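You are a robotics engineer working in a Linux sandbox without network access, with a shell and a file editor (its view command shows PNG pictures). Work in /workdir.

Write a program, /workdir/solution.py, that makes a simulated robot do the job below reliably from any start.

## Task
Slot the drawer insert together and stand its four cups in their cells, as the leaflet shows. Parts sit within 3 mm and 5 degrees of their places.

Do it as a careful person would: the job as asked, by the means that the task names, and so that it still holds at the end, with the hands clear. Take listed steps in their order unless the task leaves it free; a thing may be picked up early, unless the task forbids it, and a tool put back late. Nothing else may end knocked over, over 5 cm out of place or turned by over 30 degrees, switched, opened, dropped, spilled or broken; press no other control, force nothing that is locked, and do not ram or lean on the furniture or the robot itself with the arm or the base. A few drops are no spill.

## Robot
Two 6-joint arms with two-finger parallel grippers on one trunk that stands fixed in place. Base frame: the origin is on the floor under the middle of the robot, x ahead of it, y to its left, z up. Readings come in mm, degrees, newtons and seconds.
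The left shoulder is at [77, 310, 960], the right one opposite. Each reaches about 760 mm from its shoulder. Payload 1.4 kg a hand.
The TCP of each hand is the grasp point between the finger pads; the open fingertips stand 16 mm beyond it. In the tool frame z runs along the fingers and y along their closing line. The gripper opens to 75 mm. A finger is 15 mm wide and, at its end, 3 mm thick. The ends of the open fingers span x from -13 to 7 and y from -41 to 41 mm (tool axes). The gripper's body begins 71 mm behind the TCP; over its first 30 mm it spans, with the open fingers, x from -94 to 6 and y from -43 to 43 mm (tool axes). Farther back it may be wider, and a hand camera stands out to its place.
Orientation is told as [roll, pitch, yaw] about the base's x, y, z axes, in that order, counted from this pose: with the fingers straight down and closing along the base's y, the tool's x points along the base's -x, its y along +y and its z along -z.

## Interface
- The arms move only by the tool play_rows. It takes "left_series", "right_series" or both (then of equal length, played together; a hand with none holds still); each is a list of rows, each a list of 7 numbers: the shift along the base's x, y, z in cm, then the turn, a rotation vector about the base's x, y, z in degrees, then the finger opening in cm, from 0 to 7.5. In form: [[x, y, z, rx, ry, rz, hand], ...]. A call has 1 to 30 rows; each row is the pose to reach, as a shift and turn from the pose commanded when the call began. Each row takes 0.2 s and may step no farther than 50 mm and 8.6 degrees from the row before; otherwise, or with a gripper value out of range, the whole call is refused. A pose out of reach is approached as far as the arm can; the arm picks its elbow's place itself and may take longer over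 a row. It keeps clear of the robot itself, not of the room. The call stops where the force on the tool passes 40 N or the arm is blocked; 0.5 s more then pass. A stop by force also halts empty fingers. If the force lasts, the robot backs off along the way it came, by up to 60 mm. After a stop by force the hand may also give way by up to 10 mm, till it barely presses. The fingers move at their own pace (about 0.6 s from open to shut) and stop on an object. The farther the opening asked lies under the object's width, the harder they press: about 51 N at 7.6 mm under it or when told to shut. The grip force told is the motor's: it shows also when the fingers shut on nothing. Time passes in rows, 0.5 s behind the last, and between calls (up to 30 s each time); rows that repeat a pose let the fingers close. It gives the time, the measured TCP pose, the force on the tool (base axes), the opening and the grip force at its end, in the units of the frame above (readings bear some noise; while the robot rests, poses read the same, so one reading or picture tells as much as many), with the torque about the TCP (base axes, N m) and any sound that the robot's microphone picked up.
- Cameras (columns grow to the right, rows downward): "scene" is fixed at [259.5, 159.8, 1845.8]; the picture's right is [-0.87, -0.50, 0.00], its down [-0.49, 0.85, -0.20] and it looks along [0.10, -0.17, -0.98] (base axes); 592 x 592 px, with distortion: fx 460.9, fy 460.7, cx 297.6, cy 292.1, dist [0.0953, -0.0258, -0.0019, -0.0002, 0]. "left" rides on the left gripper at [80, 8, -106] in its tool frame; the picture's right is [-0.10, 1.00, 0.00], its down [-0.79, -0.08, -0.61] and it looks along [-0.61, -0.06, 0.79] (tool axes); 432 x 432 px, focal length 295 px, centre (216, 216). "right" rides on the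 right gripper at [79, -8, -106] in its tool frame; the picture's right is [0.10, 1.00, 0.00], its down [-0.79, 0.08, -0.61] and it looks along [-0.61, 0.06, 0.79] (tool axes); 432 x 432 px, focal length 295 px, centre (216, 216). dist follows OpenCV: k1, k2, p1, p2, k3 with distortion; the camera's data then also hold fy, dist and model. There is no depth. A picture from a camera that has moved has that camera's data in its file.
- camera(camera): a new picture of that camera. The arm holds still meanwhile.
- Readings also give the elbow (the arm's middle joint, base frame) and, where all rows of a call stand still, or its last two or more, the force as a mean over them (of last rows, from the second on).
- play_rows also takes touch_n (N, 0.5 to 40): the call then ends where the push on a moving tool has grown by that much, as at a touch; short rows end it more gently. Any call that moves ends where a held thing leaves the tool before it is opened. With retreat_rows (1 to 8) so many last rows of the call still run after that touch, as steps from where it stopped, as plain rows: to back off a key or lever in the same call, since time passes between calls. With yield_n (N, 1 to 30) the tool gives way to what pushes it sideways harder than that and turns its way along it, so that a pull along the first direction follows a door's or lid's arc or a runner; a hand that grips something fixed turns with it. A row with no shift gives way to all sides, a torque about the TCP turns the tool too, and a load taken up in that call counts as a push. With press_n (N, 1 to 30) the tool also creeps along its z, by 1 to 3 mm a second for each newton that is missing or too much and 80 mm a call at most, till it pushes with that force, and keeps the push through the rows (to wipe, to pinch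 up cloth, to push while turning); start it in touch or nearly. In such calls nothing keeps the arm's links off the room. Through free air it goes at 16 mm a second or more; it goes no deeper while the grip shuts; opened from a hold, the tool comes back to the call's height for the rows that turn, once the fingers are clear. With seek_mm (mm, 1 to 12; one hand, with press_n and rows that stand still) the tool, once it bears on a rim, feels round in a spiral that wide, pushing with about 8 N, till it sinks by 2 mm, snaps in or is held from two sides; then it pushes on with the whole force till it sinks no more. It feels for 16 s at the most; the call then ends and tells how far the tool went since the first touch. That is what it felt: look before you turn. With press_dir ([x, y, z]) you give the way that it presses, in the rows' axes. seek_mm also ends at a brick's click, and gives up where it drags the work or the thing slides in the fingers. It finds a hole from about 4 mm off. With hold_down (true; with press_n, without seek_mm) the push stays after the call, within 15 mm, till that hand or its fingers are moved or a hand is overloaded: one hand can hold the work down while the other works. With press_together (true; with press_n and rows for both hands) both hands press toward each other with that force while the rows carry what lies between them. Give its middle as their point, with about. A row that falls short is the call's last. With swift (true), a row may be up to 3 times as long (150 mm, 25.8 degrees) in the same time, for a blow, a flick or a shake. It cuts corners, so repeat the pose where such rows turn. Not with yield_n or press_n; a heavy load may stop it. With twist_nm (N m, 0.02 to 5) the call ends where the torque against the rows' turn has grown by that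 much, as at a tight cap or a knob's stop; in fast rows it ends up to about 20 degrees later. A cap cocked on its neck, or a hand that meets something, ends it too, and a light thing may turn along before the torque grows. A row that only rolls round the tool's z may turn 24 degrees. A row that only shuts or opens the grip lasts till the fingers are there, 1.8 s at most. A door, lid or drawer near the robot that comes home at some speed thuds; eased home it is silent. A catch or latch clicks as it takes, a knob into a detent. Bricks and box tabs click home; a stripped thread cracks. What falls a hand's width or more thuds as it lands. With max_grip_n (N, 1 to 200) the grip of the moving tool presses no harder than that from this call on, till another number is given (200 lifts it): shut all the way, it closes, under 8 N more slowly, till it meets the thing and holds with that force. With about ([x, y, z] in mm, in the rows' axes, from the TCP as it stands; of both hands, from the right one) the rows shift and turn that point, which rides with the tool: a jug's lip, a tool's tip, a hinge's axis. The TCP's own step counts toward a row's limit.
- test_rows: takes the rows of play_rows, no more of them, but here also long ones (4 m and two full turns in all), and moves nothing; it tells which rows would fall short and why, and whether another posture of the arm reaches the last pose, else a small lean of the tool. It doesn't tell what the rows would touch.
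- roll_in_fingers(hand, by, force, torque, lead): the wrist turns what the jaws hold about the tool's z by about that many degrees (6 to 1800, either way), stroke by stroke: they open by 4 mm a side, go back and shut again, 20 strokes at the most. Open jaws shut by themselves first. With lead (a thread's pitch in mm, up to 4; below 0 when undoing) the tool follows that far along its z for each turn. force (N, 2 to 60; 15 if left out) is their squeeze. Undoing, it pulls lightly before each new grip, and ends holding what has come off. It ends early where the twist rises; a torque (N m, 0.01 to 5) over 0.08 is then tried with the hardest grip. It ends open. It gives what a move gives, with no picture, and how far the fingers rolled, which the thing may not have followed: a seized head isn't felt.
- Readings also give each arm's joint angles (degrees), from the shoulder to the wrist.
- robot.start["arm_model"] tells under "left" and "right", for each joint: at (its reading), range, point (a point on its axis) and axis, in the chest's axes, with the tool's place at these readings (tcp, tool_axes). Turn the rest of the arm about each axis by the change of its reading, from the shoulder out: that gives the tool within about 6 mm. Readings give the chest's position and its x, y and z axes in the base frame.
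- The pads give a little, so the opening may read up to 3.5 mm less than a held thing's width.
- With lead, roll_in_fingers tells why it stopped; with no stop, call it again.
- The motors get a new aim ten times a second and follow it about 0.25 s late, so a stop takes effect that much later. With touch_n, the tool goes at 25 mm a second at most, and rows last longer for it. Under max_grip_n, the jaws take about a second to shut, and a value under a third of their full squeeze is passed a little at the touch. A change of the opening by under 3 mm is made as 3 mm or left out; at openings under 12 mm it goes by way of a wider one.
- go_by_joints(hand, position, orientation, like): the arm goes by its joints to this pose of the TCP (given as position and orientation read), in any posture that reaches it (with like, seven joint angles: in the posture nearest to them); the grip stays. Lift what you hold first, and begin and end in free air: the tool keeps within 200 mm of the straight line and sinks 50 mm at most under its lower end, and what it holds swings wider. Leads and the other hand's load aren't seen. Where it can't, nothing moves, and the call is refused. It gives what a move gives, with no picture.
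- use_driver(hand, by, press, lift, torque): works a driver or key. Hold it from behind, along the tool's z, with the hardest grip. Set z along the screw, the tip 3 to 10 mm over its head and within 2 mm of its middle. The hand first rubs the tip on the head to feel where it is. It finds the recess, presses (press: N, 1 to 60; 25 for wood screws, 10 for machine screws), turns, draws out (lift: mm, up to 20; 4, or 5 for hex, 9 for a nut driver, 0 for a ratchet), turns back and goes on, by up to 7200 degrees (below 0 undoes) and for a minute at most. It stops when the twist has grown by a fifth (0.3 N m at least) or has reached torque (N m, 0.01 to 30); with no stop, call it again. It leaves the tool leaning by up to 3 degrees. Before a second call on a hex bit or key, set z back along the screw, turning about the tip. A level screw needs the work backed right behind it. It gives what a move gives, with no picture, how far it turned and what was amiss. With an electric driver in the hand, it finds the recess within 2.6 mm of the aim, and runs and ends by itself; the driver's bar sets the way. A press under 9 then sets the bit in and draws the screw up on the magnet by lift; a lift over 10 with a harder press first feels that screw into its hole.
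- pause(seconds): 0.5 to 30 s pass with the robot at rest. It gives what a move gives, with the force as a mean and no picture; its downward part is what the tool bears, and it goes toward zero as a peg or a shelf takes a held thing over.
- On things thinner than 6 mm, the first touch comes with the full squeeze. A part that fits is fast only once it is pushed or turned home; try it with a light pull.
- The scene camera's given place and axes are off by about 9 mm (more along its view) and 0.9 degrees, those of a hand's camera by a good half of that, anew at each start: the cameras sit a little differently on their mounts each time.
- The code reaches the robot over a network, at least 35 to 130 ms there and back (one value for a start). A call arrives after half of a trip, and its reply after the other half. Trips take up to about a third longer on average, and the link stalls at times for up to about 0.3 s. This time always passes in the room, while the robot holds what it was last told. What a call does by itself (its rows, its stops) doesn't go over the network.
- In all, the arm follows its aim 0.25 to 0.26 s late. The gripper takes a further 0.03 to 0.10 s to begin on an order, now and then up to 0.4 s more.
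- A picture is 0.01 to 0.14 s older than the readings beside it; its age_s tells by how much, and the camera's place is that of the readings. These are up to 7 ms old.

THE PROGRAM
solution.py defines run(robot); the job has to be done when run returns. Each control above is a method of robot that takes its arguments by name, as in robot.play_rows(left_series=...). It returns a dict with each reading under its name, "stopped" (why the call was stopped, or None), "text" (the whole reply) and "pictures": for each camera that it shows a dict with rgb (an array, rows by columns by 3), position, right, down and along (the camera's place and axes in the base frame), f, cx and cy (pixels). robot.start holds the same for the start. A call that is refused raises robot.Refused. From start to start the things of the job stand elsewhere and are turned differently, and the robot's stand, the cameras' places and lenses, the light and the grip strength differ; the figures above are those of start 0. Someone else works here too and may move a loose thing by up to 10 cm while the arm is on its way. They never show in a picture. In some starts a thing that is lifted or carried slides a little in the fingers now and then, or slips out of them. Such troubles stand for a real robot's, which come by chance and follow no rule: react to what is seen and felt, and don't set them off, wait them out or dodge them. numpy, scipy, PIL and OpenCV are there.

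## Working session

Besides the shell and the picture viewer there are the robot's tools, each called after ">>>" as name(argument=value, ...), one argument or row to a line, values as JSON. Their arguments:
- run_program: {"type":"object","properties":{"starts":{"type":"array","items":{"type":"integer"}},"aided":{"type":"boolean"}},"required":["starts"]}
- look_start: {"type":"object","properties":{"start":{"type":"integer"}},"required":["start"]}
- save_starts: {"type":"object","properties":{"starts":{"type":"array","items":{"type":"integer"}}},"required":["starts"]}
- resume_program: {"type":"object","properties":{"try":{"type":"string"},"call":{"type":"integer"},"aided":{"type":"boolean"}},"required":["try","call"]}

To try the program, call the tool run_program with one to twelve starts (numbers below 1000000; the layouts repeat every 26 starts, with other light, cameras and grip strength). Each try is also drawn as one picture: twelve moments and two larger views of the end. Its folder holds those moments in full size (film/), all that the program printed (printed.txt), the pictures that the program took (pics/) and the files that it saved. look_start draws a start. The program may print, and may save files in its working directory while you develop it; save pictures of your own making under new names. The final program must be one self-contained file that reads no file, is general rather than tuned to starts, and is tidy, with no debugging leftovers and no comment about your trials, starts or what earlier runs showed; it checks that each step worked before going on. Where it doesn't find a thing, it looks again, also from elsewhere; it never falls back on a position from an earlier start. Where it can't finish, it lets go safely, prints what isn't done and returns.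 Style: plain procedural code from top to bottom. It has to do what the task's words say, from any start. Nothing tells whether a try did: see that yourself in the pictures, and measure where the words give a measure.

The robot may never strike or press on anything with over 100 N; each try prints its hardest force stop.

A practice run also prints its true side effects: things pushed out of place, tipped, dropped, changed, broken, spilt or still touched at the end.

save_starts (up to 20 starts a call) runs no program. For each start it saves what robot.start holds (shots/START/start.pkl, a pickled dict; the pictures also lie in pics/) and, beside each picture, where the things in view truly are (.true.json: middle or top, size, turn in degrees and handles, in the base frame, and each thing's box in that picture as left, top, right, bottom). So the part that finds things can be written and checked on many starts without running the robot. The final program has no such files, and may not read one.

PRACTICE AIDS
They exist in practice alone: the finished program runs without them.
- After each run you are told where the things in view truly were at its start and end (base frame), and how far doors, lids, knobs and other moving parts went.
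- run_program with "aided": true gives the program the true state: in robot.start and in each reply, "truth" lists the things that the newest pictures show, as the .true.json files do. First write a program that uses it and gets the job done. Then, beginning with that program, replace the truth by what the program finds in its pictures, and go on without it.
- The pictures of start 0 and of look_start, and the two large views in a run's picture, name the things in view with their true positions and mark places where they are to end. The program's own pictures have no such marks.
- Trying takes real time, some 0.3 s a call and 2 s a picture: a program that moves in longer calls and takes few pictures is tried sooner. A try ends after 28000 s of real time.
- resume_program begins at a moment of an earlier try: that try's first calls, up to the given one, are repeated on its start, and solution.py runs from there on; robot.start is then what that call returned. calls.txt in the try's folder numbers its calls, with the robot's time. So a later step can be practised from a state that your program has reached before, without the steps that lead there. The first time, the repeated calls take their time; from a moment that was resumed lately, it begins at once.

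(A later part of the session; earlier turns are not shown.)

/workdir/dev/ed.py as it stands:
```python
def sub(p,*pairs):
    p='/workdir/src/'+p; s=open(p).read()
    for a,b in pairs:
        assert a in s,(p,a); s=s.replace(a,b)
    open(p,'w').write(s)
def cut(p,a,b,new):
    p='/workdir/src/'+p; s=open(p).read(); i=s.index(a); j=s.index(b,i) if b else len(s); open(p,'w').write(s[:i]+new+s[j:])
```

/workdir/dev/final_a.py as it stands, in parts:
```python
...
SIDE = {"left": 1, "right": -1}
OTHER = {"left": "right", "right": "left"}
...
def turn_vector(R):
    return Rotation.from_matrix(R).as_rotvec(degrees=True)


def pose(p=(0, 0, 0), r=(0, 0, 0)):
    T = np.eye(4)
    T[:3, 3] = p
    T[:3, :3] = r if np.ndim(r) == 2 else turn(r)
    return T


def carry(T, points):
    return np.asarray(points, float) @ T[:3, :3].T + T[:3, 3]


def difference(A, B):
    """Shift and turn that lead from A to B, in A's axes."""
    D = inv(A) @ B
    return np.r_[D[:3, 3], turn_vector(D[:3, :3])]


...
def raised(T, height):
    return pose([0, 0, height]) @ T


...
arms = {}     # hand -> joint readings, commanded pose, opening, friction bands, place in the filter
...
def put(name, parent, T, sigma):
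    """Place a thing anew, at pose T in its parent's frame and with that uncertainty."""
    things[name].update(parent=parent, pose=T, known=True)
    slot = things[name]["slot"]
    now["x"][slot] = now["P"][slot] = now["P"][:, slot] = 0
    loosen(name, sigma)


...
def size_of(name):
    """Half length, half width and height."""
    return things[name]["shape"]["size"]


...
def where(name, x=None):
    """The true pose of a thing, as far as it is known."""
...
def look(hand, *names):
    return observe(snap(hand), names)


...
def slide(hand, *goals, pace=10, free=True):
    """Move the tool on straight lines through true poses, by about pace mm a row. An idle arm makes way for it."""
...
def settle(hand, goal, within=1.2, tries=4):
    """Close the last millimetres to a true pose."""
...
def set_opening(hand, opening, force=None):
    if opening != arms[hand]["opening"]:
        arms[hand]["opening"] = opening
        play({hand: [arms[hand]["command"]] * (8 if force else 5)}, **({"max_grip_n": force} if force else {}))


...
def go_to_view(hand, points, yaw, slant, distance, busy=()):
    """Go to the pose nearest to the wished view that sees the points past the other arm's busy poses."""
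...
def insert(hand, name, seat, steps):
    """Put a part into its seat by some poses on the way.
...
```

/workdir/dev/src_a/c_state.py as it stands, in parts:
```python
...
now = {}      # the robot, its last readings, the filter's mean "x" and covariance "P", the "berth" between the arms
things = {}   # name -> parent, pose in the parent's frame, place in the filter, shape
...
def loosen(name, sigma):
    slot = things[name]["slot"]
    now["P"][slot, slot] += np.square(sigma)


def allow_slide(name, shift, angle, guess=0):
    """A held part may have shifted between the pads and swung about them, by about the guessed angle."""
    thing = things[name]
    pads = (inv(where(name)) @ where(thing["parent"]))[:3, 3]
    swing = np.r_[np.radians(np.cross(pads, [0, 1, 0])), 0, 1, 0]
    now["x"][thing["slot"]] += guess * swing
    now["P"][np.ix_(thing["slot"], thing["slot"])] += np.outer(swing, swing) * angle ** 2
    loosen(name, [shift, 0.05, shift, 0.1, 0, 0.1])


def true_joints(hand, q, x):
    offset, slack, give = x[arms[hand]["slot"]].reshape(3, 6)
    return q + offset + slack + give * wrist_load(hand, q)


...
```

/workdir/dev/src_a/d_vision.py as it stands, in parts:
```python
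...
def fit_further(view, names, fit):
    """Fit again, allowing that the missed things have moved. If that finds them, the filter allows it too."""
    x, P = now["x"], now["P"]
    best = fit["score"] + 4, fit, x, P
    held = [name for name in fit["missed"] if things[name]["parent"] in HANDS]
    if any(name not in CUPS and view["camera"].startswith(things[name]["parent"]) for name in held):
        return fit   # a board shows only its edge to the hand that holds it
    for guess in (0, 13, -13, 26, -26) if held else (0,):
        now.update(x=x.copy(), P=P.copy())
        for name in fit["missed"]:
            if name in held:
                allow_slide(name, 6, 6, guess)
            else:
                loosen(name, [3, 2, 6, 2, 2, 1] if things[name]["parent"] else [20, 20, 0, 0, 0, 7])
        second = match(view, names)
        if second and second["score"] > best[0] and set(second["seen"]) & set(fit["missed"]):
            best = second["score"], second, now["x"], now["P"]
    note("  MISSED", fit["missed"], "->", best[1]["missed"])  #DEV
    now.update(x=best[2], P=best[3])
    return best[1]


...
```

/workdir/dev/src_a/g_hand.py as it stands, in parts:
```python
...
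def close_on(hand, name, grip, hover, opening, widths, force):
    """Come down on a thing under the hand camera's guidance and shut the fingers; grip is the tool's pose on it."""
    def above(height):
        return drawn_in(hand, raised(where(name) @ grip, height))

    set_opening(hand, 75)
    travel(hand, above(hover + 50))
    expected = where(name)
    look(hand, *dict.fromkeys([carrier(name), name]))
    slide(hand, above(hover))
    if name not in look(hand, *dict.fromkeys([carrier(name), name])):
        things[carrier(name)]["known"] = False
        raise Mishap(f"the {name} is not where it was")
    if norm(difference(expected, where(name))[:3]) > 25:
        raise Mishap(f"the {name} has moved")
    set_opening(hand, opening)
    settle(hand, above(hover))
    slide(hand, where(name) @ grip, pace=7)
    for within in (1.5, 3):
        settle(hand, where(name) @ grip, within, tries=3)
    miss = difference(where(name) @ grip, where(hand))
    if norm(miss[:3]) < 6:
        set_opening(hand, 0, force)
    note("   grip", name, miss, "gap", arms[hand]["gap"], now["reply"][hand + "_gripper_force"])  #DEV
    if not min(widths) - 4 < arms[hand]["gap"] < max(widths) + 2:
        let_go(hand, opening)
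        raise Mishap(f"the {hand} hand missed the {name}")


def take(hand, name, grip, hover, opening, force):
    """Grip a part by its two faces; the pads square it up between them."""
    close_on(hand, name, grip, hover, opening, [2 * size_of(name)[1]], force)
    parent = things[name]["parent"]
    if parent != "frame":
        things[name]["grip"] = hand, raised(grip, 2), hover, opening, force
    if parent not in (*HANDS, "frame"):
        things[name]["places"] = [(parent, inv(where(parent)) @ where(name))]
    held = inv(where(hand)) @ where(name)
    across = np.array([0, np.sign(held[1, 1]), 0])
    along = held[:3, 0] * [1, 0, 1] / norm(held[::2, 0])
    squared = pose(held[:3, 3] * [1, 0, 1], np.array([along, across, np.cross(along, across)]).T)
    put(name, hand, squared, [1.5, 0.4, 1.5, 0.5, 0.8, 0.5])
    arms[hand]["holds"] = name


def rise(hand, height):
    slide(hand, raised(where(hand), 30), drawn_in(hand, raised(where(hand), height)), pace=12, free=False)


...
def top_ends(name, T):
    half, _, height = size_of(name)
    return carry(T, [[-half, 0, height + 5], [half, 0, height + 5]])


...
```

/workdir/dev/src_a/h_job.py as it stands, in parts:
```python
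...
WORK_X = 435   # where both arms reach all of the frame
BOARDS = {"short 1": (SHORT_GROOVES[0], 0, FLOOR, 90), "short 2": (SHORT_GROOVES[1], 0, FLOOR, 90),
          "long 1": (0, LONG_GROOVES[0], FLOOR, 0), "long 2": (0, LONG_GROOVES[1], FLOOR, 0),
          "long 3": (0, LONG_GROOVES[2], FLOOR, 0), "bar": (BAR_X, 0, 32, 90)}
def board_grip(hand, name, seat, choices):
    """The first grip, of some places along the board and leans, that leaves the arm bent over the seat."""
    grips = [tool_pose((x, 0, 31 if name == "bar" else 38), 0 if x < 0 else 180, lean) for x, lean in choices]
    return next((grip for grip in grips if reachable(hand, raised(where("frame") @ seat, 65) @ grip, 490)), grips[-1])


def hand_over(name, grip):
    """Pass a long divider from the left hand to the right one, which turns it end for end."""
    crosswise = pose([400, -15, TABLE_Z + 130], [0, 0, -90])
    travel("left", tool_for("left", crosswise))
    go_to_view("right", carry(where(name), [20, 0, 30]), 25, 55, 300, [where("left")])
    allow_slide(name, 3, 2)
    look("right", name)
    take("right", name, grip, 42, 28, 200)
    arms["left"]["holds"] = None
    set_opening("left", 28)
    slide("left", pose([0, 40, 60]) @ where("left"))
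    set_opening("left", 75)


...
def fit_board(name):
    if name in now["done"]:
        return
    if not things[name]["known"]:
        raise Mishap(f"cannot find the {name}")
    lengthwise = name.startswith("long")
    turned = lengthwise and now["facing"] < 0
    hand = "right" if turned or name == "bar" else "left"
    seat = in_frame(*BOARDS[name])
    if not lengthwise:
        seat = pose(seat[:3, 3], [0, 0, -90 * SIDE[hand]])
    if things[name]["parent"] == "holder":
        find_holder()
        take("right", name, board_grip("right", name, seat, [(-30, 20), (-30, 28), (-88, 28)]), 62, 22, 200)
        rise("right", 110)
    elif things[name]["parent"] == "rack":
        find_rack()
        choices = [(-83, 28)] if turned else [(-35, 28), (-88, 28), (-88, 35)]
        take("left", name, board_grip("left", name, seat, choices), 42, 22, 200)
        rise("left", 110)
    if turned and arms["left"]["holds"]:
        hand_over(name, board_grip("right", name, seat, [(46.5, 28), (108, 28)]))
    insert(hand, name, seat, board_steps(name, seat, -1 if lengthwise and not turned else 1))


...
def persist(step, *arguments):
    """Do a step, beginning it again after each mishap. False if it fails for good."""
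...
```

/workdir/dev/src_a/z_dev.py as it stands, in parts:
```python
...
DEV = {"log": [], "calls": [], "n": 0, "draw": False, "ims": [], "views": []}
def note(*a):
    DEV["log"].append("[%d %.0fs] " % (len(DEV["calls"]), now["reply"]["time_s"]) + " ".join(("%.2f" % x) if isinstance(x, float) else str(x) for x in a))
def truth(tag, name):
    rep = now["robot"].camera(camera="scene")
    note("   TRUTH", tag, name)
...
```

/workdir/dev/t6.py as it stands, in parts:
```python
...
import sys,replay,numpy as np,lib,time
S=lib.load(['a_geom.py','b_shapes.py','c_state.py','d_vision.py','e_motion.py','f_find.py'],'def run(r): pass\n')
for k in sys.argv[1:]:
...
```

```bash
cd /workdir; cat src/a_geom.py src/b_shapes.py src/z_dev.py; cat dev/build.py
```

```text
"""Slot the drawer insert together and stand its four cups in their cells.

One Kalman filter holds the true poses of both arms, the cameras and all parts. It is fed by
fitting the parts' edges to the pictures. While one hand works, the other one watches.
Lengths are in mm, angles in degrees, poses are 4 x 4 matrices in the base frame.
"""
from itertools import product

import cv2
import numpy as np
from numpy.linalg import inv, norm
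from scipy.ndimage import maximum_filter1d
from scipy.spatial.transform import Rotation

HANDS = ("left", "right")
SIDE = {"left": 1, "right": -1}
OTHER = {"left": "right", "right": "left"}


class Mishap(Exception):
    """A step went wrong and has to be begun again."""


# ---------------------------------------------------------------- geometry

def turn(vector):
    return cv2.Rodrigues(np.radians(np.asarray(vector, float)))[0]


def turn_vector(R):
    return Rotation.from_matrix(R).as_rotvec(degrees=True)


def pose(p=(0, 0, 0), r=(0, 0, 0)):
    T = np.eye(4)
    T[:3, 3] = p
    T[:3, :3] = r if np.ndim(r) == 2 else turn(r)
    return T


def carry(T, points):
    return np.asarray(points, float) @ T[:3, :3].T + T[:3, 3]


def difference(A, B):
    """Shift and turn that lead from A to B, in A's axes."""
    D = inv(A) @ B
    return np.r_[D[:3, 3], turn_vector(D[:3, :3])]


def between(A, B, share):
    d = difference(A, B) * share
    return A @ pose(d[:3], d[3:])


def raised(T, height):
    return pose([0, 0, height]) @ T


def heading(T):
    return np.degrees(np.arctan2(T[1, 0], T[0, 0]))


def wrap(angle, period=360):
    return (angle + period / 2) % period - period / 2


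def tool_pose(p, yaw, lean):
    """Fingers down, leaning forward by lean, with forward turned by yaw from the base's x."""
    return pose(p, turn([0, 0, yaw]) @ turn([0, 180 - lean, 0]))


def corners(box):
    return np.array([[x, y, z] for x in box[:2] for y in box[2:4] for z in box[4:]], float)


# ---------------------------------------------------------------- arm kinematics

AXES = np.array([[0, 0, 1], [0, 1, 0], [0, 1, 0], [0, 1, 0], [-1, 0, 0], [0, 0, 1]], float)
LINKS = np.array([[20, 0, 0], [0, 0, 264], [-60, 0, 245], [0, 0, 74], [0, 0, 0], [44, 0, 166.3]])
UPPER_ARM, FOREARM, ELBOW_ZERO = 264.0, 252.24, 13.76
JOINT_LOW = np.array([-120, -80, 24, -84, -82, -113])
JOINT_HIGH = np.array([120, 112, 168, 85, 82, 113])


def shoulder_axis(hand):
    return np.array([60.0, 300 * SIDE[hand], 960])


def chain(hand, q):
    """Joint axes, a point on each, and the tool's pose."""
    R, p, axes, points = np.eye(3), shoulder_axis(hand), [], []
    for axis, link, angle in zip(AXES, LINKS, q):
        axes.append(R @ axis)
        points.append(p)
        R = R @ turn(axis * angle)
        p = p + R @ link
    return np.array(axes), np.array(points), pose(p, R)


def solve_joints(hand, T):
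    """Joint angles for a tool pose, and the distance from the shoulder to the wrist."""
    x, z = T[:3, 0], T[:3, 2]
    wrist = carry(T, -LINKS[5]) - shoulder_axis(hand)
    swing = np.arctan2(wrist[1], wrist[0])
    out = np.array([np.cos(swing), np.sin(swing), 0])
    across = np.array([-out[1], out[0], 0])
    link = np.array([z @ out, z[2]])
    link /= norm(link)
    end = np.array([norm(wrist[:2]) - LINKS[0, 0], wrist[2]]) - LINKS[3, 2] * link
    bend = np.arccos(np.clip((end @ end - UPPER_ARM ** 2 - FOREARM ** 2) / (2 * UPPER_ARM * FOREARM), -1, 1))
    lift = np.arctan2(*end) - np.arctan2(FOREARM * np.sin(bend), UPPER_ARM + FOREARM * np.cos(bend))
    hinge = np.cross(across, z)
    q = np.degrees([swing, lift, bend, np.arctan2(*link) % (2 * np.pi) - lift - bend,
                    np.arcsin(z @ across), np.arctan2(np.cross(hinge, x) @ z, hinge @ x)])
    return q + [0, 0, ELBOW_ZERO, -ELBOW_ZERO, 0, 0], norm(end)


def point_jacobian(hand, q, point=(0, 0, 0)):
    """Shift of a point on the tool, and the tool's turn, for one degree of each joint."""
    axes, points, T = chain(hand, q)
    return np.vstack([np.radians(np.cross(axes, carry(T, point) - points)).T, axes.T])


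def wrist_load(hand, q):
    """Torque of the hand's weight about each joint (N m), for the three wrist joints only."""
    axes, points, T = chain(hand, q)
    torque = (np.cross(carry(T, [-35, 0, -100]) - points, [0, 0, -0.009]) * axes).sum(1)
    return torque * [0, 0, 0, 1, 1, 1]


# ---------------------------------------------------------------- shapes

TABLE_Z, TABLE_EDGE = 740.0, 320.0
FRAME_X, FRAME_Y, FRAME_H, WALL, SHELL, FLOOR = 150, 130, 56, 12, 7, 6   # half sizes, then thicknesses
LONG_GROOVES, SHORT_GROOVES, BAR_X = (-60.5, 0, 60.5), (78, 15), -69.5
CUP_RIM, CUP_FOOT, CUP_H = 25.9, 24.4, 66   # half widths and height
RIM_ROUND, FOOT_ROUND, CUP_ROUND = 1.35, 2, 4.8
BIRCH, CHERRY, WALNUT, TABLE_TOP = (240, 205, 145), (225, 145, 95), (130, 95, 80), (125, 98, 84)
CUP_COLOURS = {"white": (235, 230, 222), "teal": (50, 135, 135)}
RACK = {"long 1": -68, "short 1": -34, "long 2": 0, "short 2": 34, "long 3": 68}   # places across the rack
CUPS = ("teal cup 1", "teal cup 2", "white cup 1", "white cup 2")


def inside(boxes, points):
    p = points[:, None]
    return ((p > boxes[:, 0::2]) & (p < boxes[:, 1::2])).all(2).any(1)


def cut_up(a, b, step):
    """Middles and half spans of the pieces of a straight edge."""
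    a, b = np.asarray(a, float), np.asarray(b, float)
    n = max(1, round(norm(b - a) / step))
    return [(a + (b - a) * (k + 0.5) / n, (b - a) * 0.4 / n) for k in range(n)]


def box_edges(boxes, step):
    """Pieces of all true edges of a union of boxes."""
    pieces = []
    for axis in range(3):
        order = [axis, (axis + 1) % 3, (axis + 2) % 3]
        back = np.argsort(order)
        cuts = np.unique(boxes[:, 2 * axis:2 * axis + 2])
        middles = (cuts[1:] + cuts[:-1]) / 2
        for u, v in sorted({(b[2 * order[1] + i], b[2 * order[2] + j]) for b in boxes for i in (0, 1) for j in (0, 1)}):
            filled = np.array([inside(boxes, np.c_[middles, middles * 0 + u + du, middles * 0 + v + dv][:, back])
                               for du in (-0.05, 0.05) for dv in (-0.05, 0.05)]).T
            ends = [0, *(np.flatnonzero((filled[1:] != filled[:-1]).any(1)) + 1), len(middles)]
            for i, j in zip(ends, ends[1:]):
                if filled[i].sum() % 2:
                    pieces += cut_up(np.array([cuts[i], u, v])[back], np.array([cuts[j], u, v])[back], step)
    return pieces


def make_shape(boxes, colour, pieces=(), dark=(), bulges=None, teal=None):
    """Boxes hide what lies behind them; pieces of edges are looked for; dark boxes lie in shade.

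    A rounded edge is given by its axis and its bulge, which leads from there to the middle of its surface.
    Pieces that are marked teal are looked for by that hue alone, since glints mislead there.
    """
    pieces = np.array(pieces, float).reshape(-1, 2, 3)
    boxes = np.array(boxes, float).reshape(-1, 6)
    return {"boxes": boxes, "size": boxes[:, 1::2].max(0, initial=0), "colour": np.log(colour),
            "middles": pieces[:, 0], "spans": pieces[:, 1], "dark": np.array(dark, float).reshape(-1, 6),
            "bulges": np.zeros((len(pieces), 3)) if bulges is None else np.array(bulges, float),
            "teal": np.zeros(len(pieces)) if teal is None else np.array(teal)}


def spaced(half, slots, width):
    """The stretches of -half .. half that the slots leave standing."""
    ends = [-half, *[s + k * width / 2 for s in sorted(slots) for k in (-1, 1)], half]
    return list(zip(ends[::2], ends[1::2]))


def frame_shape(facing):
    """The frame with its FRONT towards the robot (facing 1) or away from it (-1)."""
    boxes, dark = [[-FRAME_X, FRAME_X, -FRAME_Y, FRAME_Y, 0, FLOOR]], []
    short_grooves = [facing * x for x in SHORT_GROOVES]
    for s in (1, -1):
        end, end_shell = (sorted([s * FRAME_X, s * (FRAME_X - t)]) for t in (WALL, SHELL))
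        side, side_shell = (sorted([s * FRAME_Y, s * (FRAME_Y - t)]) for t in (WALL, SHELL))
        boxes += [[*end_shell, -FRAME_Y, FRAME_Y, 0, FRAME_H], [-FRAME_X, FRAME_X, *side_shell, 0, FRAME_H]]
        boxes += [[*end, *part, 0, FRAME_H] for part in spaced(FRAME_Y, LONG_GROOVES, 6.6)]
        boxes += [[*part, *side, 0, FRAME_H] for part in spaced(FRAME_X, short_grooves, 6.6)]
        dark += [[end[0] + 0.1, end[1] - 0.1, y - 3.4, y + 3.4, 0, FRAME_H - 0.1] for y in LONG_GROOVES]
        dark += [[x - 3.4, x + 3.4, side[0] + 0.1, side[1] - 0.1, 0, FRAME_H - 0.1] for x in short_grooves]
    pieces = [(p, d) for p, d in box_edges(np.array(boxes, float), 14) if p[2] > 1 and norm(d) > 3.2]
    return make_shape(boxes, CHERRY, pieces, dark)


def board_shape(half, height, colour, top_slots, top_depth, bottom_slots, bottom_depth):
    """A slotted board along x, standing on z = 0."""
    boxes = [[-half, half, -3, 3, bottom_depth, height - top_depth]]
    boxes += [[*part, -3, 3, bottom_depth, height] for part in spaced(half, top_slots, 7)]
    boxes += [[*part, -3, 3, 0, height - top_depth] for part in spaced(half, bottom_slots, 7)]
    return make_shape(boxes, colour, box_edges(np.array(boxes, float), 11))


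def holder_shape():
    boxes = [[x - 12, x + 12, *y, 0, 12] for x in (-90, 90) for y in spaced(14, [0], 7)]
    return make_shape(boxes, BIRCH, box_edges(np.array(boxes, float), 11))


def rack_shape():
    return make_shape([[x - 12, x + 12, *y, 0, 12] for x in (-90, 90) for y in spaced(82, RACK.values(), 7)], BIRCH)


def cup_shape(colour):
    """A square, slightly tapered cup, all of whose edges are rounded."""
    flat, foot, wall, mouth = CUP_RIM - CUP_ROUND, CUP_FOOT - CUP_ROUND, CUP_FOOT - 0.3, CUP_RIM - 2 * RIM_ROUND
    span, top = CUP_FOOT - 0.6 * CUP_ROUND, CUP_H - 0.65
    boxes = [[-span, span, -span, span, 0, 2]]
    for s in (1, -1):
        body, lip = sorted([s * wall, s * (wall - 1)]), sorted([s * CUP_RIM, s * mouth])
        boxes += [[*body, -span, span, FOOT_ROUND, top - 5], [-span, span, *body, FOOT_ROUND, top - 5],
                  [*lip, -flat, flat, top - 5, top - 0.1], [-flat, flat, *lip, top - 5, top - 0.1]]
    rim = cut_up(*([CUP_RIM - RIM_ROUND, y, top] for y in (-flat, flat)), 7)
    base = cut_up(*([CUP_FOOT - FOOT_ROUND, y, FOOT_ROUND] for y in (-foot, foot)), 8)
    corner = cut_up([foot, foot, 0], [flat, flat, CUP_H], 8)[1:-1]
    edges = [(rim, [1, 0, 1], RIM_ROUND), (rim, [-1, 0, 1], RIM_ROUND),
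             (base, [1, 0, -1], FOOT_ROUND), (corner, [1, 1, 0], CUP_ROUND)]
    pieces, bulges, teal = [], [], []
    for R in (turn([0, 0, yaw]) for yaw in (0, 90, 180, 270)):
        for line, way, radius in edges:
            pieces += [(R @ middle, R @ half) for middle, half in line]
            bulges += [R @ way * radius / norm(way)] * len(line)
            teal += [colour == "teal" and way[0] > 0] * len(line)
    return make_shape(boxes, CUP_COLOURS[colour], pieces, [[-mouth - 0.1, mouth + 0.1] * 2 + [0, top]], bulges, teal)


def part_shape(name):
    kind = name.split()[0]
    if kind == "short":
        return board_shape(122, 50, BIRCH, LONG_GROOVES, 25, [], 0)
    if kind == "long":
        return board_shape(142, 50, BIRCH, [BAR_X], 11, SHORT_GROOVES, 25)
    if kind == "bar":
        return board_shape(117, 34, WALNUT, [], 0, LONG_GROOVES, 11)
    return cup_shape(kind)


# Outlines of an open finger in the tool's axes, and rough solids of a finger and the gripper.
FINGER_LINES = [[(6.3, 39.1, 17.3), (9.7, 42.6, -17.4), (13.4, 53.9, -54.3)], [(4.7, 37.5, 18.6), (12, 37.5, -55.2)],
                [(-11.4, 37.5, 9.6), (-44, 37.5, -38.9)]]
FINGER = np.array([[5, 0, 17], [6, 2, 17], [-7, 0, 17], [-7, 2, 17], [13.5, 16.5, -55], [13, 0, -64], [14, 19, -66],
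                   [-60, 0, -62], [-60, 19, -62]], float)
GRIPPER_BODY = corners([-94, 10, -48, 48, -110, -66])


def fingers_shape():
    pieces = [piece for line in FINGER_LINES for s in (1, -1) for a, b in zip(line, line[1:])
              for piece in cut_up(np.multiply(a, [1, s, 1]), np.multiply(b, [1, s, 1]), 5)]
    return make_shape([], (60, 60, 60), pieces)


import pickle, time, os, traceback
np.set_printoptions(precision=2, suppress=True, linewidth=200)
DEV = {"log": [], "calls": [], "n": 0, "draw": False, "ims": [], "views": []}
def note(*a):
    DEV["log"].append("[%d %.0fs] " % (len(DEV["calls"]), now["reply"]["time_s"]) + " ".join(("%.2f" % x) if isinstance(x, float) else str(x) for x in a))
def truth(tag, name):
    rep = now["robot"].camera(camera="scene")
    note("   TRUTH", tag, name)
def overlay(view, fit, k=2):
    im = cv2.resize(view["picture"]["rgb"], None, fx=k, fy=k, interpolation=cv2.INTER_CUBIC)[..., ::-1].copy()
    m = cv2.resize(view["mask"].astype(np.uint8), None, fx=k, fy=k, interpolation=0)
    cv2.drawContours(im, cv2.findContours(m, cv2.RETR_LIST, cv2.CHAIN_APPROX_SIMPLE)[0], -1, (255, 80, 0), 1)
    if fit:
        f = lambda q: tuple(np.rint(((q + .5) * k - .5) * 16).astype(int).tolist())
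        for p, t, s in zip(fit["edges"]["pixels"], fit["edges"]["tangent"], fit["support"]):
            cv2.line(im, f(p - t * .7), f(p + t * .7), (0, 255, 0) if s > .4 else (255, 0, 255), 1, cv2.LINE_AA, 4)
    return im
def trace_fit(view, found, fit):
    note("  fit", view["camera"][:-7], "u%.1f" % norm(fit["u"]), " ".join("%s:%.0f/%d" % (n.replace(" ", ""), s.sum(), len(s)) for n, s in found.items()))
    if DEV["draw"]:
        DEV["ims"].append((len(DEV["calls"]), view["camera"][:-7], list(found), all(len(s) < 10 or s.mean() > .47 for s in found.values()), cv2.imencode(".jpg", overlay(view, fit))[1]))
class Recorder:
    def __init__(s, robot):
        s.r = robot; s.start = robot.start; s.Refused = robot.Refused; DEV["start"] = s.slim(robot.start)
    def slim(s, rep):
        return {**{k: v for k, v in rep.items() if k != "pictures"}, "pictures": {c: {k: v for k, v in p.items() if k != "rgb"} for c, p in rep.get("pictures", {}).items()}}
    def __getattr__(s, name):
        def call(**kw):
            rep = getattr(s.r, name)(**kw); DEV["calls"].append((name, kw, s.slim(rep))); return rep
        return call
_run = run
def run(robot):
    t = time.process_time()
    try: _run(Recorder(robot))
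    except Exception: DEV["log"].append(traceback.format_exc()); print(traceback.format_exc()[-600:])
    DEV["log"].append("cpu %.0f" % (time.process_time() - t))
    if not DEV.get("replay"):
        open("log.txt", "w").write("\n".join(DEV["log"]) + "\n")
        pickle.dump((DEV["start"], DEV["calls"]), open("calls.pkl", "wb"))
"""build.py [final] [extra files...]: concatenate src into solution.py"""
import sys,glob,os,re
args=sys.argv[1:]; final='final' in args; extra=[a for a in args if a!='final']
files=[f for f in sorted(glob.glob('/workdir/src/[a-y]_*.py'))]
src=''.join(open(f).read() for f in files+extra)
if final:
    src=''.join(l for l in src.splitlines(True) if not l.rstrip().endswith('#DEV')).rstrip()+'\n'
else:
    src+='\n'+open('/workdir/src/z_dev.py').read()
open('/workdir/solution.py','w').write(src); compile(src,'solution.py','exec'); print(len(src.splitlines()),'lines')
```

```bash
cd /workdir; cat > dev/inh.py <<'E'
import glob,re,numpy as np
rows=[]
for f in sorted(glob.glob('runs/0*/log.txt')):
    name=None; first=True
    for l in open(f):
        if '=====' in l: name=l.split('=====')[1].strip(); first=True
        if 'in hand' in l and first:
            v=np.array(l.split('[')[-1].rstrip(']\n').split(),float); first=False
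            if name.startswith('fit_board'): rows.append((f[5:-8],name[10:],v))
print(len(rows))
for f,n,v in rows:
    if abs(v[4])>3 or np.linalg.norm(v[:3])>6: print(f,n,v.round(1))
E
python3 dev/inh.py; cat dev/lg.py | head -20; cat dev/evs.py | head -50; cat dev/x_drop.py
```

```text
515
013_start63 bar [-19.2   1.  -25.1  -0.4  34.4   0.1]
013_start63 bar [-13.4   1.2 -25.3  -2.4  29.8   0.8]
013_start63 bar [-15.3   1.1 -22.3  -4.   31.4   1.3]
013_start63 bar [-13.7   1.  -26.   -3.7  35.1   1.4]
013_start63 bar [-18.8   0.6 -21.8  -3.   34.6   1.3]
014_start60 long 1 [ -4.4   0.6 -26.8   0.7   0.9   0. ]
014_start74 short 1 [-3.   0.3 -2.   0.5  6.1  0.2]
014_start74 long 1 [-2.6  0.2 -4.5  0.7  3.   0.1]
015_start107 short 1 [-3.9  0.3 -4.2  0.2  7.6  0. ]
015_start108 long 3 [-2.9  0.3 -5.2  0.4  3.8  0.2]
015_start110 short 1 [-2.2  0.1 -6.9 -0.1  1.5 -0. ]
015_start121 short 1 [-4.6  0.2 -3.   0.4  7.4  0.1]
015_start122 bar [-1.7 -0.4 -6.1 -0.8  4.4  0.4]
015_start125 long 1 [ 3.   0.  -7.1 -0.6  0.3  0.1]
015_start125 long 1 [ 2.1  0.  -6.3 -0.9  0.3  0.1]
015_start125 bar [-7.7 -0.3  5.2 -0.6 -1.2 -0.2]
016_start130 short 2 [-2.   0.1 -4.5  0.3  3.3  0.2]
016_start130 long 1 [-4.6  0.1 -6.1  0.3  5.4  0.2]
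016_start133 short 1 [-3.7  0.3 -4.8  0.2  7.6  0.1]
016_start133 long 1 [-1.4  0.2 -5.6  0.4  3.   0.1]
016_start137 long 2 [ -5.9   0.2 -20.4   0.5   4.5   0.2]
016_start139 short 1 [-2.7  0.  -1.6  0.3  3.8  0. ]
016_start140 long 2 [-3.2  0.1 -5.4  0.4  3.5  0. ]
016_start140 long 3 [-3.4  0.2 -5.3  0.2  4.1  0.1]
016_start147 short 1 [-5.1  0.2 -0.6  0.4  6.3  0.4]
016_start151 short 1 [-4.8  0.1 -3.7  0.1  7.4 -0. ]
017_start158 short 1 [-2.8  0.3 -7.7  0.2  5.2 -0.1]
017_start158 long 2 [-3.9  0.2 -7.8  0.6  4.6 -0.1]
017_start158 bar [ -3.4  -0.1 -12.4  -1.    7.4  -0.2]
017_start167 short 2 [-2.3  0.3 -5.3  0.6  4.2  0.2]
017_start177 short 1 [-1.7  0.3 -5.3  0.2  3.1  0. ]
017_start178 short 1 [-1.8  0.4 -6.5  0.1  3.3  0. ]
017_start178 bar [-3.6 -0.  -8.1 -1.1  6.6  0.2]
017_start181 long 3 [ 1.9 -0.2 -6.5  0.2 -4.  -0.6]
018_start185 short 1 [-3.   0.4 -6.2  0.3  4.5  0.1]
018_start185 long 1 [-3.7  0.2 -9.2  0.7  5.2  0.1]
018_start185 long 2 [ -7.1   0.3 -22.    0.4   6.4   0.1]
018_start186 long 2 [ -5.6   0.5 -21.9   0.5   3.9   0.2]
018_start188 short 1 [ -5.    0.5 -21.2   0.4   6.8   0.4]
018_start188 long 1 [-3.6  0.2 -6.3  0.5  4.3  0. ]
019_start219 long 1 [-0.4  0.  -6.4  0.2  3.   0. ]
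020_start235 short 1 [-1.8  0.2 -4.3  0.4  3.5 -0. ]
020_start235 long 3 [-2.3 -0.  -4.5  0.5  3.5 -0.1]
020_start244 short 1 [ 0.2  0.3 -3.6  0.3  3.3  0.1]
020_start244 long 2 [ -4.8   0.3 -18.    0.6   5.5   0. ]
020_start244 bar [-1.7 -0.  -4.  -0.9  3.6 -0.1]
020_start253 long 3 [-4.7  0.2 -8.5  0.2  6.3  0. ]
020_start254 long 2 [ -6.5   0.1 -19.4   0.4   6.6   0. ]
024_start1002 short 1 [-2.2  0.4 13.7  0.3 16.9  0.3]
024_start1003 long 3 [-12.    0.6 -28.9   0.9  10.    0.2]
024_start1011 short 2 [ -7.4   0.7 -27.3   0.9   4.3   0.4]
"""lg.py run_start from to [f]: log lines between two call numbers (f: with the fits)"""
import sys,re; sys.path.insert(0,'/workdir/dev')
import replay
a,b=int(sys.argv[2]),int(sys.argv[3])
for l in open(replay.folder(sys.argv[1])+'/log.txt'):
    m=re.match(r'\[(\d+) \d+s\]\s*(.*)',l)
    if m and a<=int(m[1])<=b and (len(sys.argv)>4 or not m[2].startswith(('fit','in hand','rim'))): print(m[1],re.sub(r'\s+',' ',m[2])[:150])
"""evs.py run: the notable events of each try, and the true cup offsets before the push and at the end"""
import sys,glob,re,pickle,numpy as np; sys.path.insert(0,'/workdir/dev'); import tr
for d in sorted(glob.glob(f'/workdir/runs/{int(sys.argv[1]):03d}_start*')):
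    s,calls=pickle.load(open(d+'/calls.pkl','rb')); L=open(d+'/log.txt').read().split('\n'); ev=[]; offs={}; cur=''
    for l in L:
        m=re.search(r'===== (fit_board )?(\w+( cup)? \d|bar)',l)
        if m and 'stand' not in l: cur=m[2].replace(' ','')
        n=l[1:].split(' ')[0]
        if 'ROCK' in l: ev.append(f"{n}:{cur} rock->{re.search(r'high (.*?) ',l)[1]}")
        elif 'NOT IN' in l or 'AGAIN' in l or 'MISHAP' in l or 'DROPPED' in l or 'Traceback' in l or 'STOPPED' in l: ev.append(f"{n}:{cur} "+re.sub(r'\s+',' ',l.split('] ',1)[-1]).strip()[:90])
        m=re.match(r'\[(\d+) .*TRUTH (before push|end)',l)
        if m and calls[int(m[1])-1][2].get('truth'): offs[m[2]]=' '.join('%.1f'%np.linalg.norm(o[:2]) for k,o in sorted(tr.offsets(tr.things(calls[int(m[1])-1][2])).items()))
    print(d.split('_')[-1],'missed',sum('MISSED' in l for l in L),offs,L[-2]); [print('     ',e) for e in ev]

# ---- practice only: let parts fall in mid-carry
DROP = {"now": False, "had": set()}
def drop_rng():
    if "rng" not in DROP:
        DROP["rng"] = np.random.default_rng(int(now["robot"].start["pictures"]["scene"]["rgb"].astype(np.int64).sum()) % 1000003)
        DROP["plan"] = drop_plan(DROP["rng"])
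    return DROP["rng"]
_bring_over = bring_over
def bring_over(hand, name, seat):
    rng = drop_rng()
    key = name if name not in CUPS else "cup %d" % sum(c in now["done"] for c in CUPS)
    if key in DROP["plan"] and key not in DROP["had"]:
        DROP["had"].add(key)
        find_frame(OTHER[hand])
        robot = now["robot"]; share = rng.uniform(0.05, 0.95)
        def play_rows(**kw):
            rows = kw.get(hand + "_series")
            if not rows or len(rows) < 6: return type(robot).__getattr__(robot, "play_rows")(**kw)
            del robot.play_rows
            d = np.array([norm(r[:3]) for r in rows]); k = int(np.argmax(d >= share * d[-1]))
            wide = (2 * size_of(name)[1] + 14) / 10
            rows = [r[:6] + [wide if i >= k else r[6]] for i, r in enumerate(rows[:k + 2])]
            robot.play_rows(**{hand + "_series": rows})
            robot.pause(seconds=0.6)
            rep = robot.play_rows(**{hand + "_series": [[0] * 7] * 6}, max_grip_n=200)
            note("PROVOKED", name, share)
            return {**rep, "stopped": "the held thing left the tool"}
        robot.play_rows = play_rows
    _bring_over(hand, name, seat)
```

```bash
cd /workdir; cat dev/ed.py; cat > /tmp/p1.py <<'E'
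import sys; sys.path.insert(0,'/workdir/dev')
from ed import sub, cut
cut('c_state.py','def allow_slide','def true_joints','''def allow_slide(name, shift, angle, swing=0, drop=0):
    """A held part may have dropped between the pads and swung about them, by about the guessed amounts."""
    slot, pads = things[name]["slot"], inv(things[name]["pose"])[:3, 3]
    slid = pose(pads, [0, swing, 0]) @ pose(-pads - [0, 0, drop]) @ pose(*now["x"][slot].reshape(2, 3))
    now["x"][slot] = difference(np.eye(4), slid)
    way = np.r_[np.radians(np.cross(pads - slid[:3, 3], [0, 1, 0])), 0, 1, 0]
    now["P"][np.ix_(slot, slot)] += np.outer(way, way) * angle ** 2
    loosen(name, [shift, 0.05, shift, 0.1, 0, 0.1])


''')
sub('d_vision.py',('''    for guess in (0, 13, -13, 26, -26) if held else (0,):
''','''    for swing, drop in product((0, 13, -13, 26, -26, 39), (0, 20)) if held else [(0, 0)]:
'''),('allow_slide(name, 6, 6, guess)','allow_slide(name, 6, 6, swing, drop)'))
E
grep -n "def sub" -A12 dev/ed.py >/dev/null
```

```text
def sub(p,*pairs):
    p='/workdir/src/'+p; s=open(p).read()
    for a,b in pairs:
        assert a in s,(p,a); s=s.replace(a,b)
    open(p,'w').write(s)
def cut(p,a,b,new):
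    p='/workdir/src/'+p; s=open(p).read(); i=s.index(a); j=s.index(b,i) if b else len(s); open(p,'w').write(s[:i]+new+s[j:])
```

```bash
cd /workdir; cat >> /tmp/p1.py <<'E'
sub('g_hand.py',('''    settle(hand, above(hover))
    slide(hand, where(name) @ grip, pace=7)
''','''    settle(hand, above(hover))
    shut_on(hand, name, grip, widths, force)


def shut_on(hand, name, grip, widths, force):
    opening = arms[hand]["opening"]
    slide(hand, where(name) @ grip, pace=7)
'''),
('''    """Grip a part by its two faces; the pads square it up between them."""
''','''    """Grip a part by its two faces, and note the grip and the place that it came from."""
'''),
('''inv(where(parent)) @ where(name))]
    held = inv(where(hand)) @ where(name)
''','''inv(where(parent)) @ where(name))]
    count_as_held(hand, name)


def count_as_held(hand, name):
    """The pads have squared the part up between them."""
    held = inv(where(hand)) @ where(name)
'''))
sub('h_job.py',('''def hand_over(name, grip):''','''def slid_by(hand, name):
    """How far a board has dropped between the pads since it was gripped, and by what angle it has swung."""
    grip, held = things[name]["grip"][1], inv(where(name)) @ where(hand)
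    return held[2, 3] - grip[2, 3], turn_vector(grip[:3, :3] @ held[:3, :3].T)[1]


def grip_anew(hand, name, grip):
    """Stand a board on the rails that it came from, low end first, and shift the fingers back to their grip."""
    parent, place = things[name]["places"][0]
    for height, share in ((28, 1), (11, 1), (10, 0.5), (8, 0)):
        swing, pads = slid_by(hand, name)[1], carry(inv(where(name)), where(hand)[:3, 3])
        rail = np.array([100 * np.sign(swing), 0, 0])
        T = where(parent) @ place @ pose(rail + [0, 0, height], [0, share * swing, 0]) @ pose(-rail)
        goal = pose(carry(T, pads), (where(parent) @ place @ grip)[:3, :3])
        slide(hand, goal, pace=6, free=height > 12)
        allow_slide(name, 2, 2, (share - 1) * swing)
        seen = look(OTHER[hand], parent, name)
        note("   stand", seen, np.array(slid_by(hand, name)), difference(where(parent) @ place, where(name)), "F", np.array(now["reply"][hand + "_ft_force"])); truth("stand", name)  #DEV
    arms[hand]["holds"] = None
    put(name, parent, inv(where(parent)) @ where(name), [2, 0.5, 4, 2, 2, 0.5])
    set_opening(hand, 16)
    seen = look(OTHER[hand], parent, name)
    note("   stands", seen, difference(where(parent) @ place, where(name))); truth("stands", name)  #DEV
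    shut_on(hand, name, grip, [2 * size_of(name)[1]], 200)
    count_as_held(hand, name)


def lift_board(hand, name, grip, hover):
    """Take a board and lift it under the other hand's eye. If it slides far in the fingers, grip it anew."""
    take(hand, name, grip, hover, 22, 200)
    watcher = OTHER[hand]
    for _ in range(3):
        low, halfway = where(hand), top_ends(name, raised(where(name), 40))
        rise(hand, 110)
        go_to_view(watcher, halfway, -70 * SIDE[watcher], 55, 330, [low, where(hand)])
        allow_slide(name, 5, 4)
        seen = look(watcher, name)
        drop, swing = slid_by(hand, name)
        note("   LIFTED" if drop < 8 and abs(swing) < 11 else "   SLID", seen, drop, swing, "gap", arms[hand]["gap"]); truth("lifted", name)  #DEV
        if drop < 8 and abs(swing) < 11:
            return
        grip_anew(hand, name, grip)


def hand_over(name, grip):'''),
('''        take("right", name, board_grip("right", name, seat, [(-30, 20), (-30, 28), (-88, 28)]), 62, 22, 200)
        rise("right", 110)
''','''        lift_board("right", name, board_grip("right", name, seat, [(-30, 20), (-30, 28), (-88, 28)]), 62)
'''),
('''        take("left", name, board_grip("left", name, seat, choices), 42, 22, 200)
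        rise("left", 110)
''','''        lift_board("left", name, board_grip("left", name, seat, choices), 42)
'''))
E
python3 /tmp/p1.py && cat > dev/x_first.py <<'E'

# ---- practice only: stop after the first boards
def assemble():
    for step, argument in [(shift_frame, WORK_X), *[(fit_board, name) for name in list(BOARDS)[:UPTO]]]:
        if not persist(step, argument):
            break
    raise SystemError("stop")
E
echo "UPTO = 1" >> dev/x_first.py; python3 dev/build.py dev/x_first.py
```

```text
1897 lines
```

>>> run_program(
  starts=[1001,1002,188],
  aided=true,
)

```text
start 1001: the program ran to its end; ended at 122 s after 81 calls; force stops 0; side effects: none; picture: runs/029_start1001/film.png
truly, at the start (base frame, mm): insert frame middle [564.0, 3.0, 768.0], turned -89.0 degrees; short divider middle [525.0, 279.0, 765.0], turned 0.0 degrees; short divider middle [525.0, 211.0, 765.0], turned 0.0 degrees; long divider middle [525.0, 313.0, 765.0], turned 0.0 degrees; long divider middle [525.0, 245.0, 765.0], turned 0.0 degrees; long divider middle [525.0, 177.0, 765.0], turned 0.0 degrees; walnut rest bar middle [525.0, -160.0, 757.0], turned 0.0 degrees; teal insert cup middle [625.0, -246.0, 773.0], turned 96.0 degrees; white insert cup middle [505.0, -262.0, 773.0], turned 91.0 degrees; white insert cup middle [722.0, -318.0, 773.0], turned 51.0 degrees; teal insert cup middle [358.0, -278.0, 773.0], turned -93.0 degrees; brown mailer left inner wall middle [490.0, -398.0, 741.0], turned to 0.0 degrees (shut 90.0, open 0.0); brown mailer left wall top middle [490.0, -433.0, 741.0], turned to 0.0 degrees (shut 90.0, open 0.0); brown mailer left front ear middle [397.0, -478.0, 741.0], turned to -0.0 degrees (shut 90.0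, open 0.0); brown mailer left outer wall middle [490.0, -469.0, 741.0], turned to 0.0 degrees (shut 90.0, open 0.0); brown mailer left back ear middle [583.0, -478.0, 741.0], turned to 0.0 degrees (shut 90.0, open 0.0)
truly, at the end (base frame, mm): insert frame middle [445.0, 14.0, 768.0], turned -90.0 degrees; short divider middle [525.0, 279.0, 765.0], turned 0.0 degrees; short divider middle [523.0, 12.0, 771.0], turned -90.0 degrees; long divider middle [525.0, 313.0, 765.0], turned 0.0 degrees; long divider middle [525.0, 245.0, 765.0], turned 0.0 degrees; long divider middle [525.0, 177.0, 765.0], turned 0.0 degrees; walnut rest bar middle [525.0, -160.0, 757.0], turned 0.0 degrees; teal insert cup middle [625.0, -246.0, 773.0], turned 96.0 degrees; white insert cup middle [505.0, -262.0, 773.0], turned 91.0 degrees; white insert cup middle [722.0, -318.0, 773.0], turned 51.0 degrees; teal insert cup middle [358.0, -278.0, 773.0], turned -93.0 degrees; leaflet middle [869.0, -19.0, 873.0], turned -85.0 degrees; brown mailer left inner wall middle [490.0, -398.0, 741.0], turned to 0.0 degrees (shut 90.0, open 0.0); brown mailer left wall top middle [490.0, -433.0, 741.0], turned to 0.0 degrees (shut 90.0, open 0.0); brown mailer left front ear middle [397.0, -478.0, 741.0], turned to -0.0 degrees (shut 90.0, open 0.0); brown mailer left outer wall middle [490.0, -469.0, 741.0], turned to 0.0 degrees (shut 90.0, open 0.0)
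truly, parts that move: brown mailer left inner wall turns from 90 (shut) to 0 (open) degrees: 0 at the start, 0 to 0 on the way, 0 at the end; brown mailer left wall top turns from 90 (shut) to 0 (open) degrees: 0 at the start, 0 to 0 on the way, 0 at the end; brown mailer left front ear turns from 90 (shut) to 0 (open) degrees: -0 at the start, -0 to -0 on the way, -0 at the end; brown mailer left outer wall turns from 90 (shut) to 0 (open) degrees: 0 at the start, 0 to 0 on the way, 0 at the end; brown mailer left back ear turns from 90 (shut) to 0 (open) degrees: 0 at the start, 0 to 0 on the way, 0 at the end; brown mailer front wall turns from 90 (shut) to 0 (open) degrees: 0 at the start, 0 to 0 on the way, 0 at the end
Traceback (most recent call last):
  File "solution.py", line 1892, in run
    try: _run(Recorder(robot))
         ~~~~^^^^^^^^^^^^^^^^^
  File "solution.py", line 1841, in run
    assemble()
    ~~~~~~~~^^
  File "solution.py", line 1856, in assemble
    raise SystemError("stop")
SystemError: stop

start 1002: the program ran to its end; ended at 128 s after 83 calls; force stops 0; side effects: none; picture: runs/029_start1002/film.png
truly, at the start (base frame, mm): insert frame middle [542.0, 14.0, 768.0], turned -88.0 degrees; short divider middle [525.0, 279.0, 765.0], turned 0.0 degrees; short divider middle [525.0, 211.0, 765.0], turned 0.0 degrees; long divider middle [525.0, 313.0, 765.0], turned 0.0 degrees; long divider middle [525.0, 245.0, 765.0], turned 0.0 degrees; long divider middle [525.0, 177.0, 765.0], turned 0.0 degrees; walnut rest bar middle [525.0, -160.0, 757.0], turned 0.0 degrees; teal insert cup middle [622.0, -235.0, 773.0], turned 170.0 degrees; white insert cup middle [367.0, -270.0, 773.0], turned 43.0 degrees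; white insert cup middle [766.0, -219.0, 773.0], turned 159.0 degrees; teal insert cup middle [532.0, -265.0, 773.0], turned -32.0 degrees; brown mailer left front ear middle [397.0, -478.0, 741.0], turned to -0.0 degrees (shut 90.0, open 0.0); brown mailer front wall middle [396.0, -600.0, 741.0], turned to 0.0 degrees (shut 90.0, open 0.0); brown mailer left outer wall middle [490.0, -469.0, 741.0], turned to 0.0 degrees (shut 90.0, open 0.0); brown mailer left wall top middle [490.0, -433.0, 741.0], turned to 0.0 degrees (shut 90.0, open 0.0); brown mailer left inner wall middle [490.0, -398.0, 741.0], turned to 0.0 degrees (shut 90.0, open 0.0)
truly, at the end (base frame, mm): insert frame middle [445.0, 14.0, 768.0], turned -89.0 degrees; short divider middle [525.0, 279.0, 765.0], turned 0.0 degrees; short divider middle [523.0, 15.0, 771.0], turned -89.0 degrees; long divider middle [525.0, 313.0, 765.0], turned 0.0 degrees; long divider middle [525.0, 245.0, 765.0], turned 0.0 degrees; long divider middle [525.0, 177.0, 765.0], turned 0.0 degrees; walnut rest bar middle [525.0, -160.0, 757.0], turned 0.0 degrees; teal insert cup middle [622.0, -235.0, 773.0], turned 170.0 degrees; white insert cup middle [367.0, -270.0, 773.0], turned 43.0 degrees; white insert cup middle [766.0, -219.0, 773.0], turned 159.0 degrees; teal insert cup middle [532.0, -265.0, 773.0], turned -32.0 degrees; leaflet middle [831.0, 78.0, 873.0], turned -89.0 degrees; brown mailer left inner wall middle [490.0, -398.0, 741.0], turned to 0.0 degrees (shut 90.0, open 0.0); brown mailer left wall top middle [490.0, -433.0, 741.0], turned to 0.0 degrees (shut 90.0, open 0.0); brown mailer left front ear middle [397.0, -478.0, 741.0], turned to -0.0 degrees (shut 90.0, open 0.0); brown mailer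 left outer wall middle [490.0, -469.0, 741.0], turned to 0.0 degrees (shut 90.0, open 0.0)
truly, parts that move: brown mailer left front ear turns from 90 (shut) to 0 (open) degrees: -0 at the start, -0 to -0 on the way, -0 at the end; brown mailer front wall turns from 90 (shut) to 0 (open) degrees: 0 at the start, 0 to 0 on the way, 0 at the end; brown mailer left outer wall turns from 90 (shut) to 0 (open) degrees: 0 at the start, 0 to 0 on the way, 0 at the end; brown mailer left wall top turns from 90 (shut) to 0 (open) degrees: 0 at the start, 0 to 0 on the way, 0 at the end; brown mailer left inner wall turns from 90 (shut) to 0 (open) degrees: 0 at the start, 0 to 0 on the way, 0 at the end; brown mailer left back ear turns from 90 (shut) to 0 (open) degrees: 0 at the start, 0 to 0 on the way, 0 at the end
Traceback (most recent call last):
  File "solution.py", line 1892, in run
    try: _run(Recorder(robot))
         ~~~~^^^^^^^^^^^^^^^^^
  File "solution.py", line 1841, in run
    assemble()
    ~~~~~~~~^^
  File "solution.py", line 1856, in assemble
    raise SystemError("stop")
SystemError: stop

start 188: the program ran to its end; ended at 122 s after 79 calls; force stops 0; side effects: none; picture: runs/029_start188/film.png
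truly, at the start (base frame, mm): insert frame middle [487.0, 22.0, 768.0], turned -91.0 degrees; short divider middle [525.0, 279.0, 765.0], turned 0.0 degrees; short divider middle [525.0, 211.0, 765.0], turned 0.0 degrees; long divider middle [525.0, 313.0, 765.0], turned 0.0 degrees; long divider middle [525.0, 245.0, 765.0], turned 0.0 degrees; long divider middle [525.0, 177.0, 765.0], turned 0.0 degrees; walnut rest bar middle [525.0, -160.0, 757.0], turned 0.0 degrees; teal insert cup middle [618.0, -288.0, 773.0], turned -14.0 degrees; white insert cup middle [385.0, -282.0, 773.0], turned 46.0 degrees; white insert cup middle [725.0, -274.0, 773.0], turned 121.0 degrees; teal insert cup middle [491.0, -262.0, 773.0], turned -96.0 degrees; brown mailer left front ear middle [397.0, -478.0, 741.0], turned to -0.0 degrees (shut 90.0, open 0.0); brown mailer front wall middle [396.0, -600.0, 741.0], turned to 0.0 degrees (shut 90.0, open 0.0); brown mailer left outer wall middle [490.0, -469.0, 741.0], turned to 0.0 degrees (shut 90.0, open 0.0); brown mailer left wall top middle [490.0, -433.0, 741.0], turned to 0.0 degrees (shut 90.0, open 0.0); brown mailer left inner wall middle [490.0, -398.0, 741.0], turned to 0.0 degrees (shut 90.0, open 0.0)
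truly, at the end (base frame, mm): insert frame middle [436.0, 17.0, 768.0], turned -89.0 degrees; short divider middle [525.0, 279.0, 765.0], turned 0.0 degrees; short divider middle [514.0, 18.0, 771.0], turned -89.0 degrees; long divider middle [525.0, 313.0, 765.0], turned 0.0 degrees; long divider middle [525.0, 245.0, 765.0], turned 0.0 degrees; long divider middle [525.0, 177.0, 765.0], turned 0.0 degrees; walnut rest bar middle [525.0, -160.0, 757.0], turned 0.0 degrees; teal insert cup middle [618.0, -288.0, 773.0], turned -14.0 degrees; white insert cup middle [385.0, -282.0, 773.0], turned 46.0 degrees; white insert cup middle [725.0, -274.0, 773.0], turned 121.0 degrees; teal insert cup middle [491.0, -262.0, 773.0], turned -96.0 degrees; leaflet middle [820.0, 129.0, 873.0], turned -90.0 degrees; brown mailer left inner wall middle [490.0, -398.0, 741.0], turned to 0.0 degrees (shut 90.0, open 0.0); brown mailer left wall top middle [490.0, -433.0, 741.0], turned to 0.0 degrees (shut 90.0, open 0.0); brown mailer left front ear middle [397.0, -478.0, 741.0], turned to -0.0 degrees (shut 90.0, open 0.0)
truly, parts that move: brown mailer left front ear turns from 90 (shut) to 0 (open) degrees: -0 at the start, -0 to -0 on the way, -0 at the end; brown mailer front wall turns from 90 (shut) to 0 (open) degrees: 0 at the start, 0 to 0 on the way, 0 at the end; brown mailer left outer wall turns from 90 (shut) to 0 (open) degrees: 0 at the start, 0 to 0 on the way, 0 at the end; brown mailer left wall top turns from 90 (shut) to 0 (open) degrees: 0 at the start, 0 to 0 on the way, 0 at the end; brown mailer left inner wall turns from 90 (shut) to 0 (open) degrees: 0 at the start, 0 to 0 on the way, 0 at the end; brown mailer left back ear turns from 90 (shut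) to 0 (open) degrees: 0 at the start, 0 to 0 on the way, 0 at the end
Traceback (most recent call last):
  File "solution.py", line 1892, in run
    try: _run(Recorder(robot))
         ~~~~^^^^^^^^^^^^^^^^^
  File "solution.py", line 1841, in run
    assemble()
    ~~~~~~~~^^
  File "solution.py", line 1856, in assemble
    raise SystemError("stop")
SystemError: stop
```

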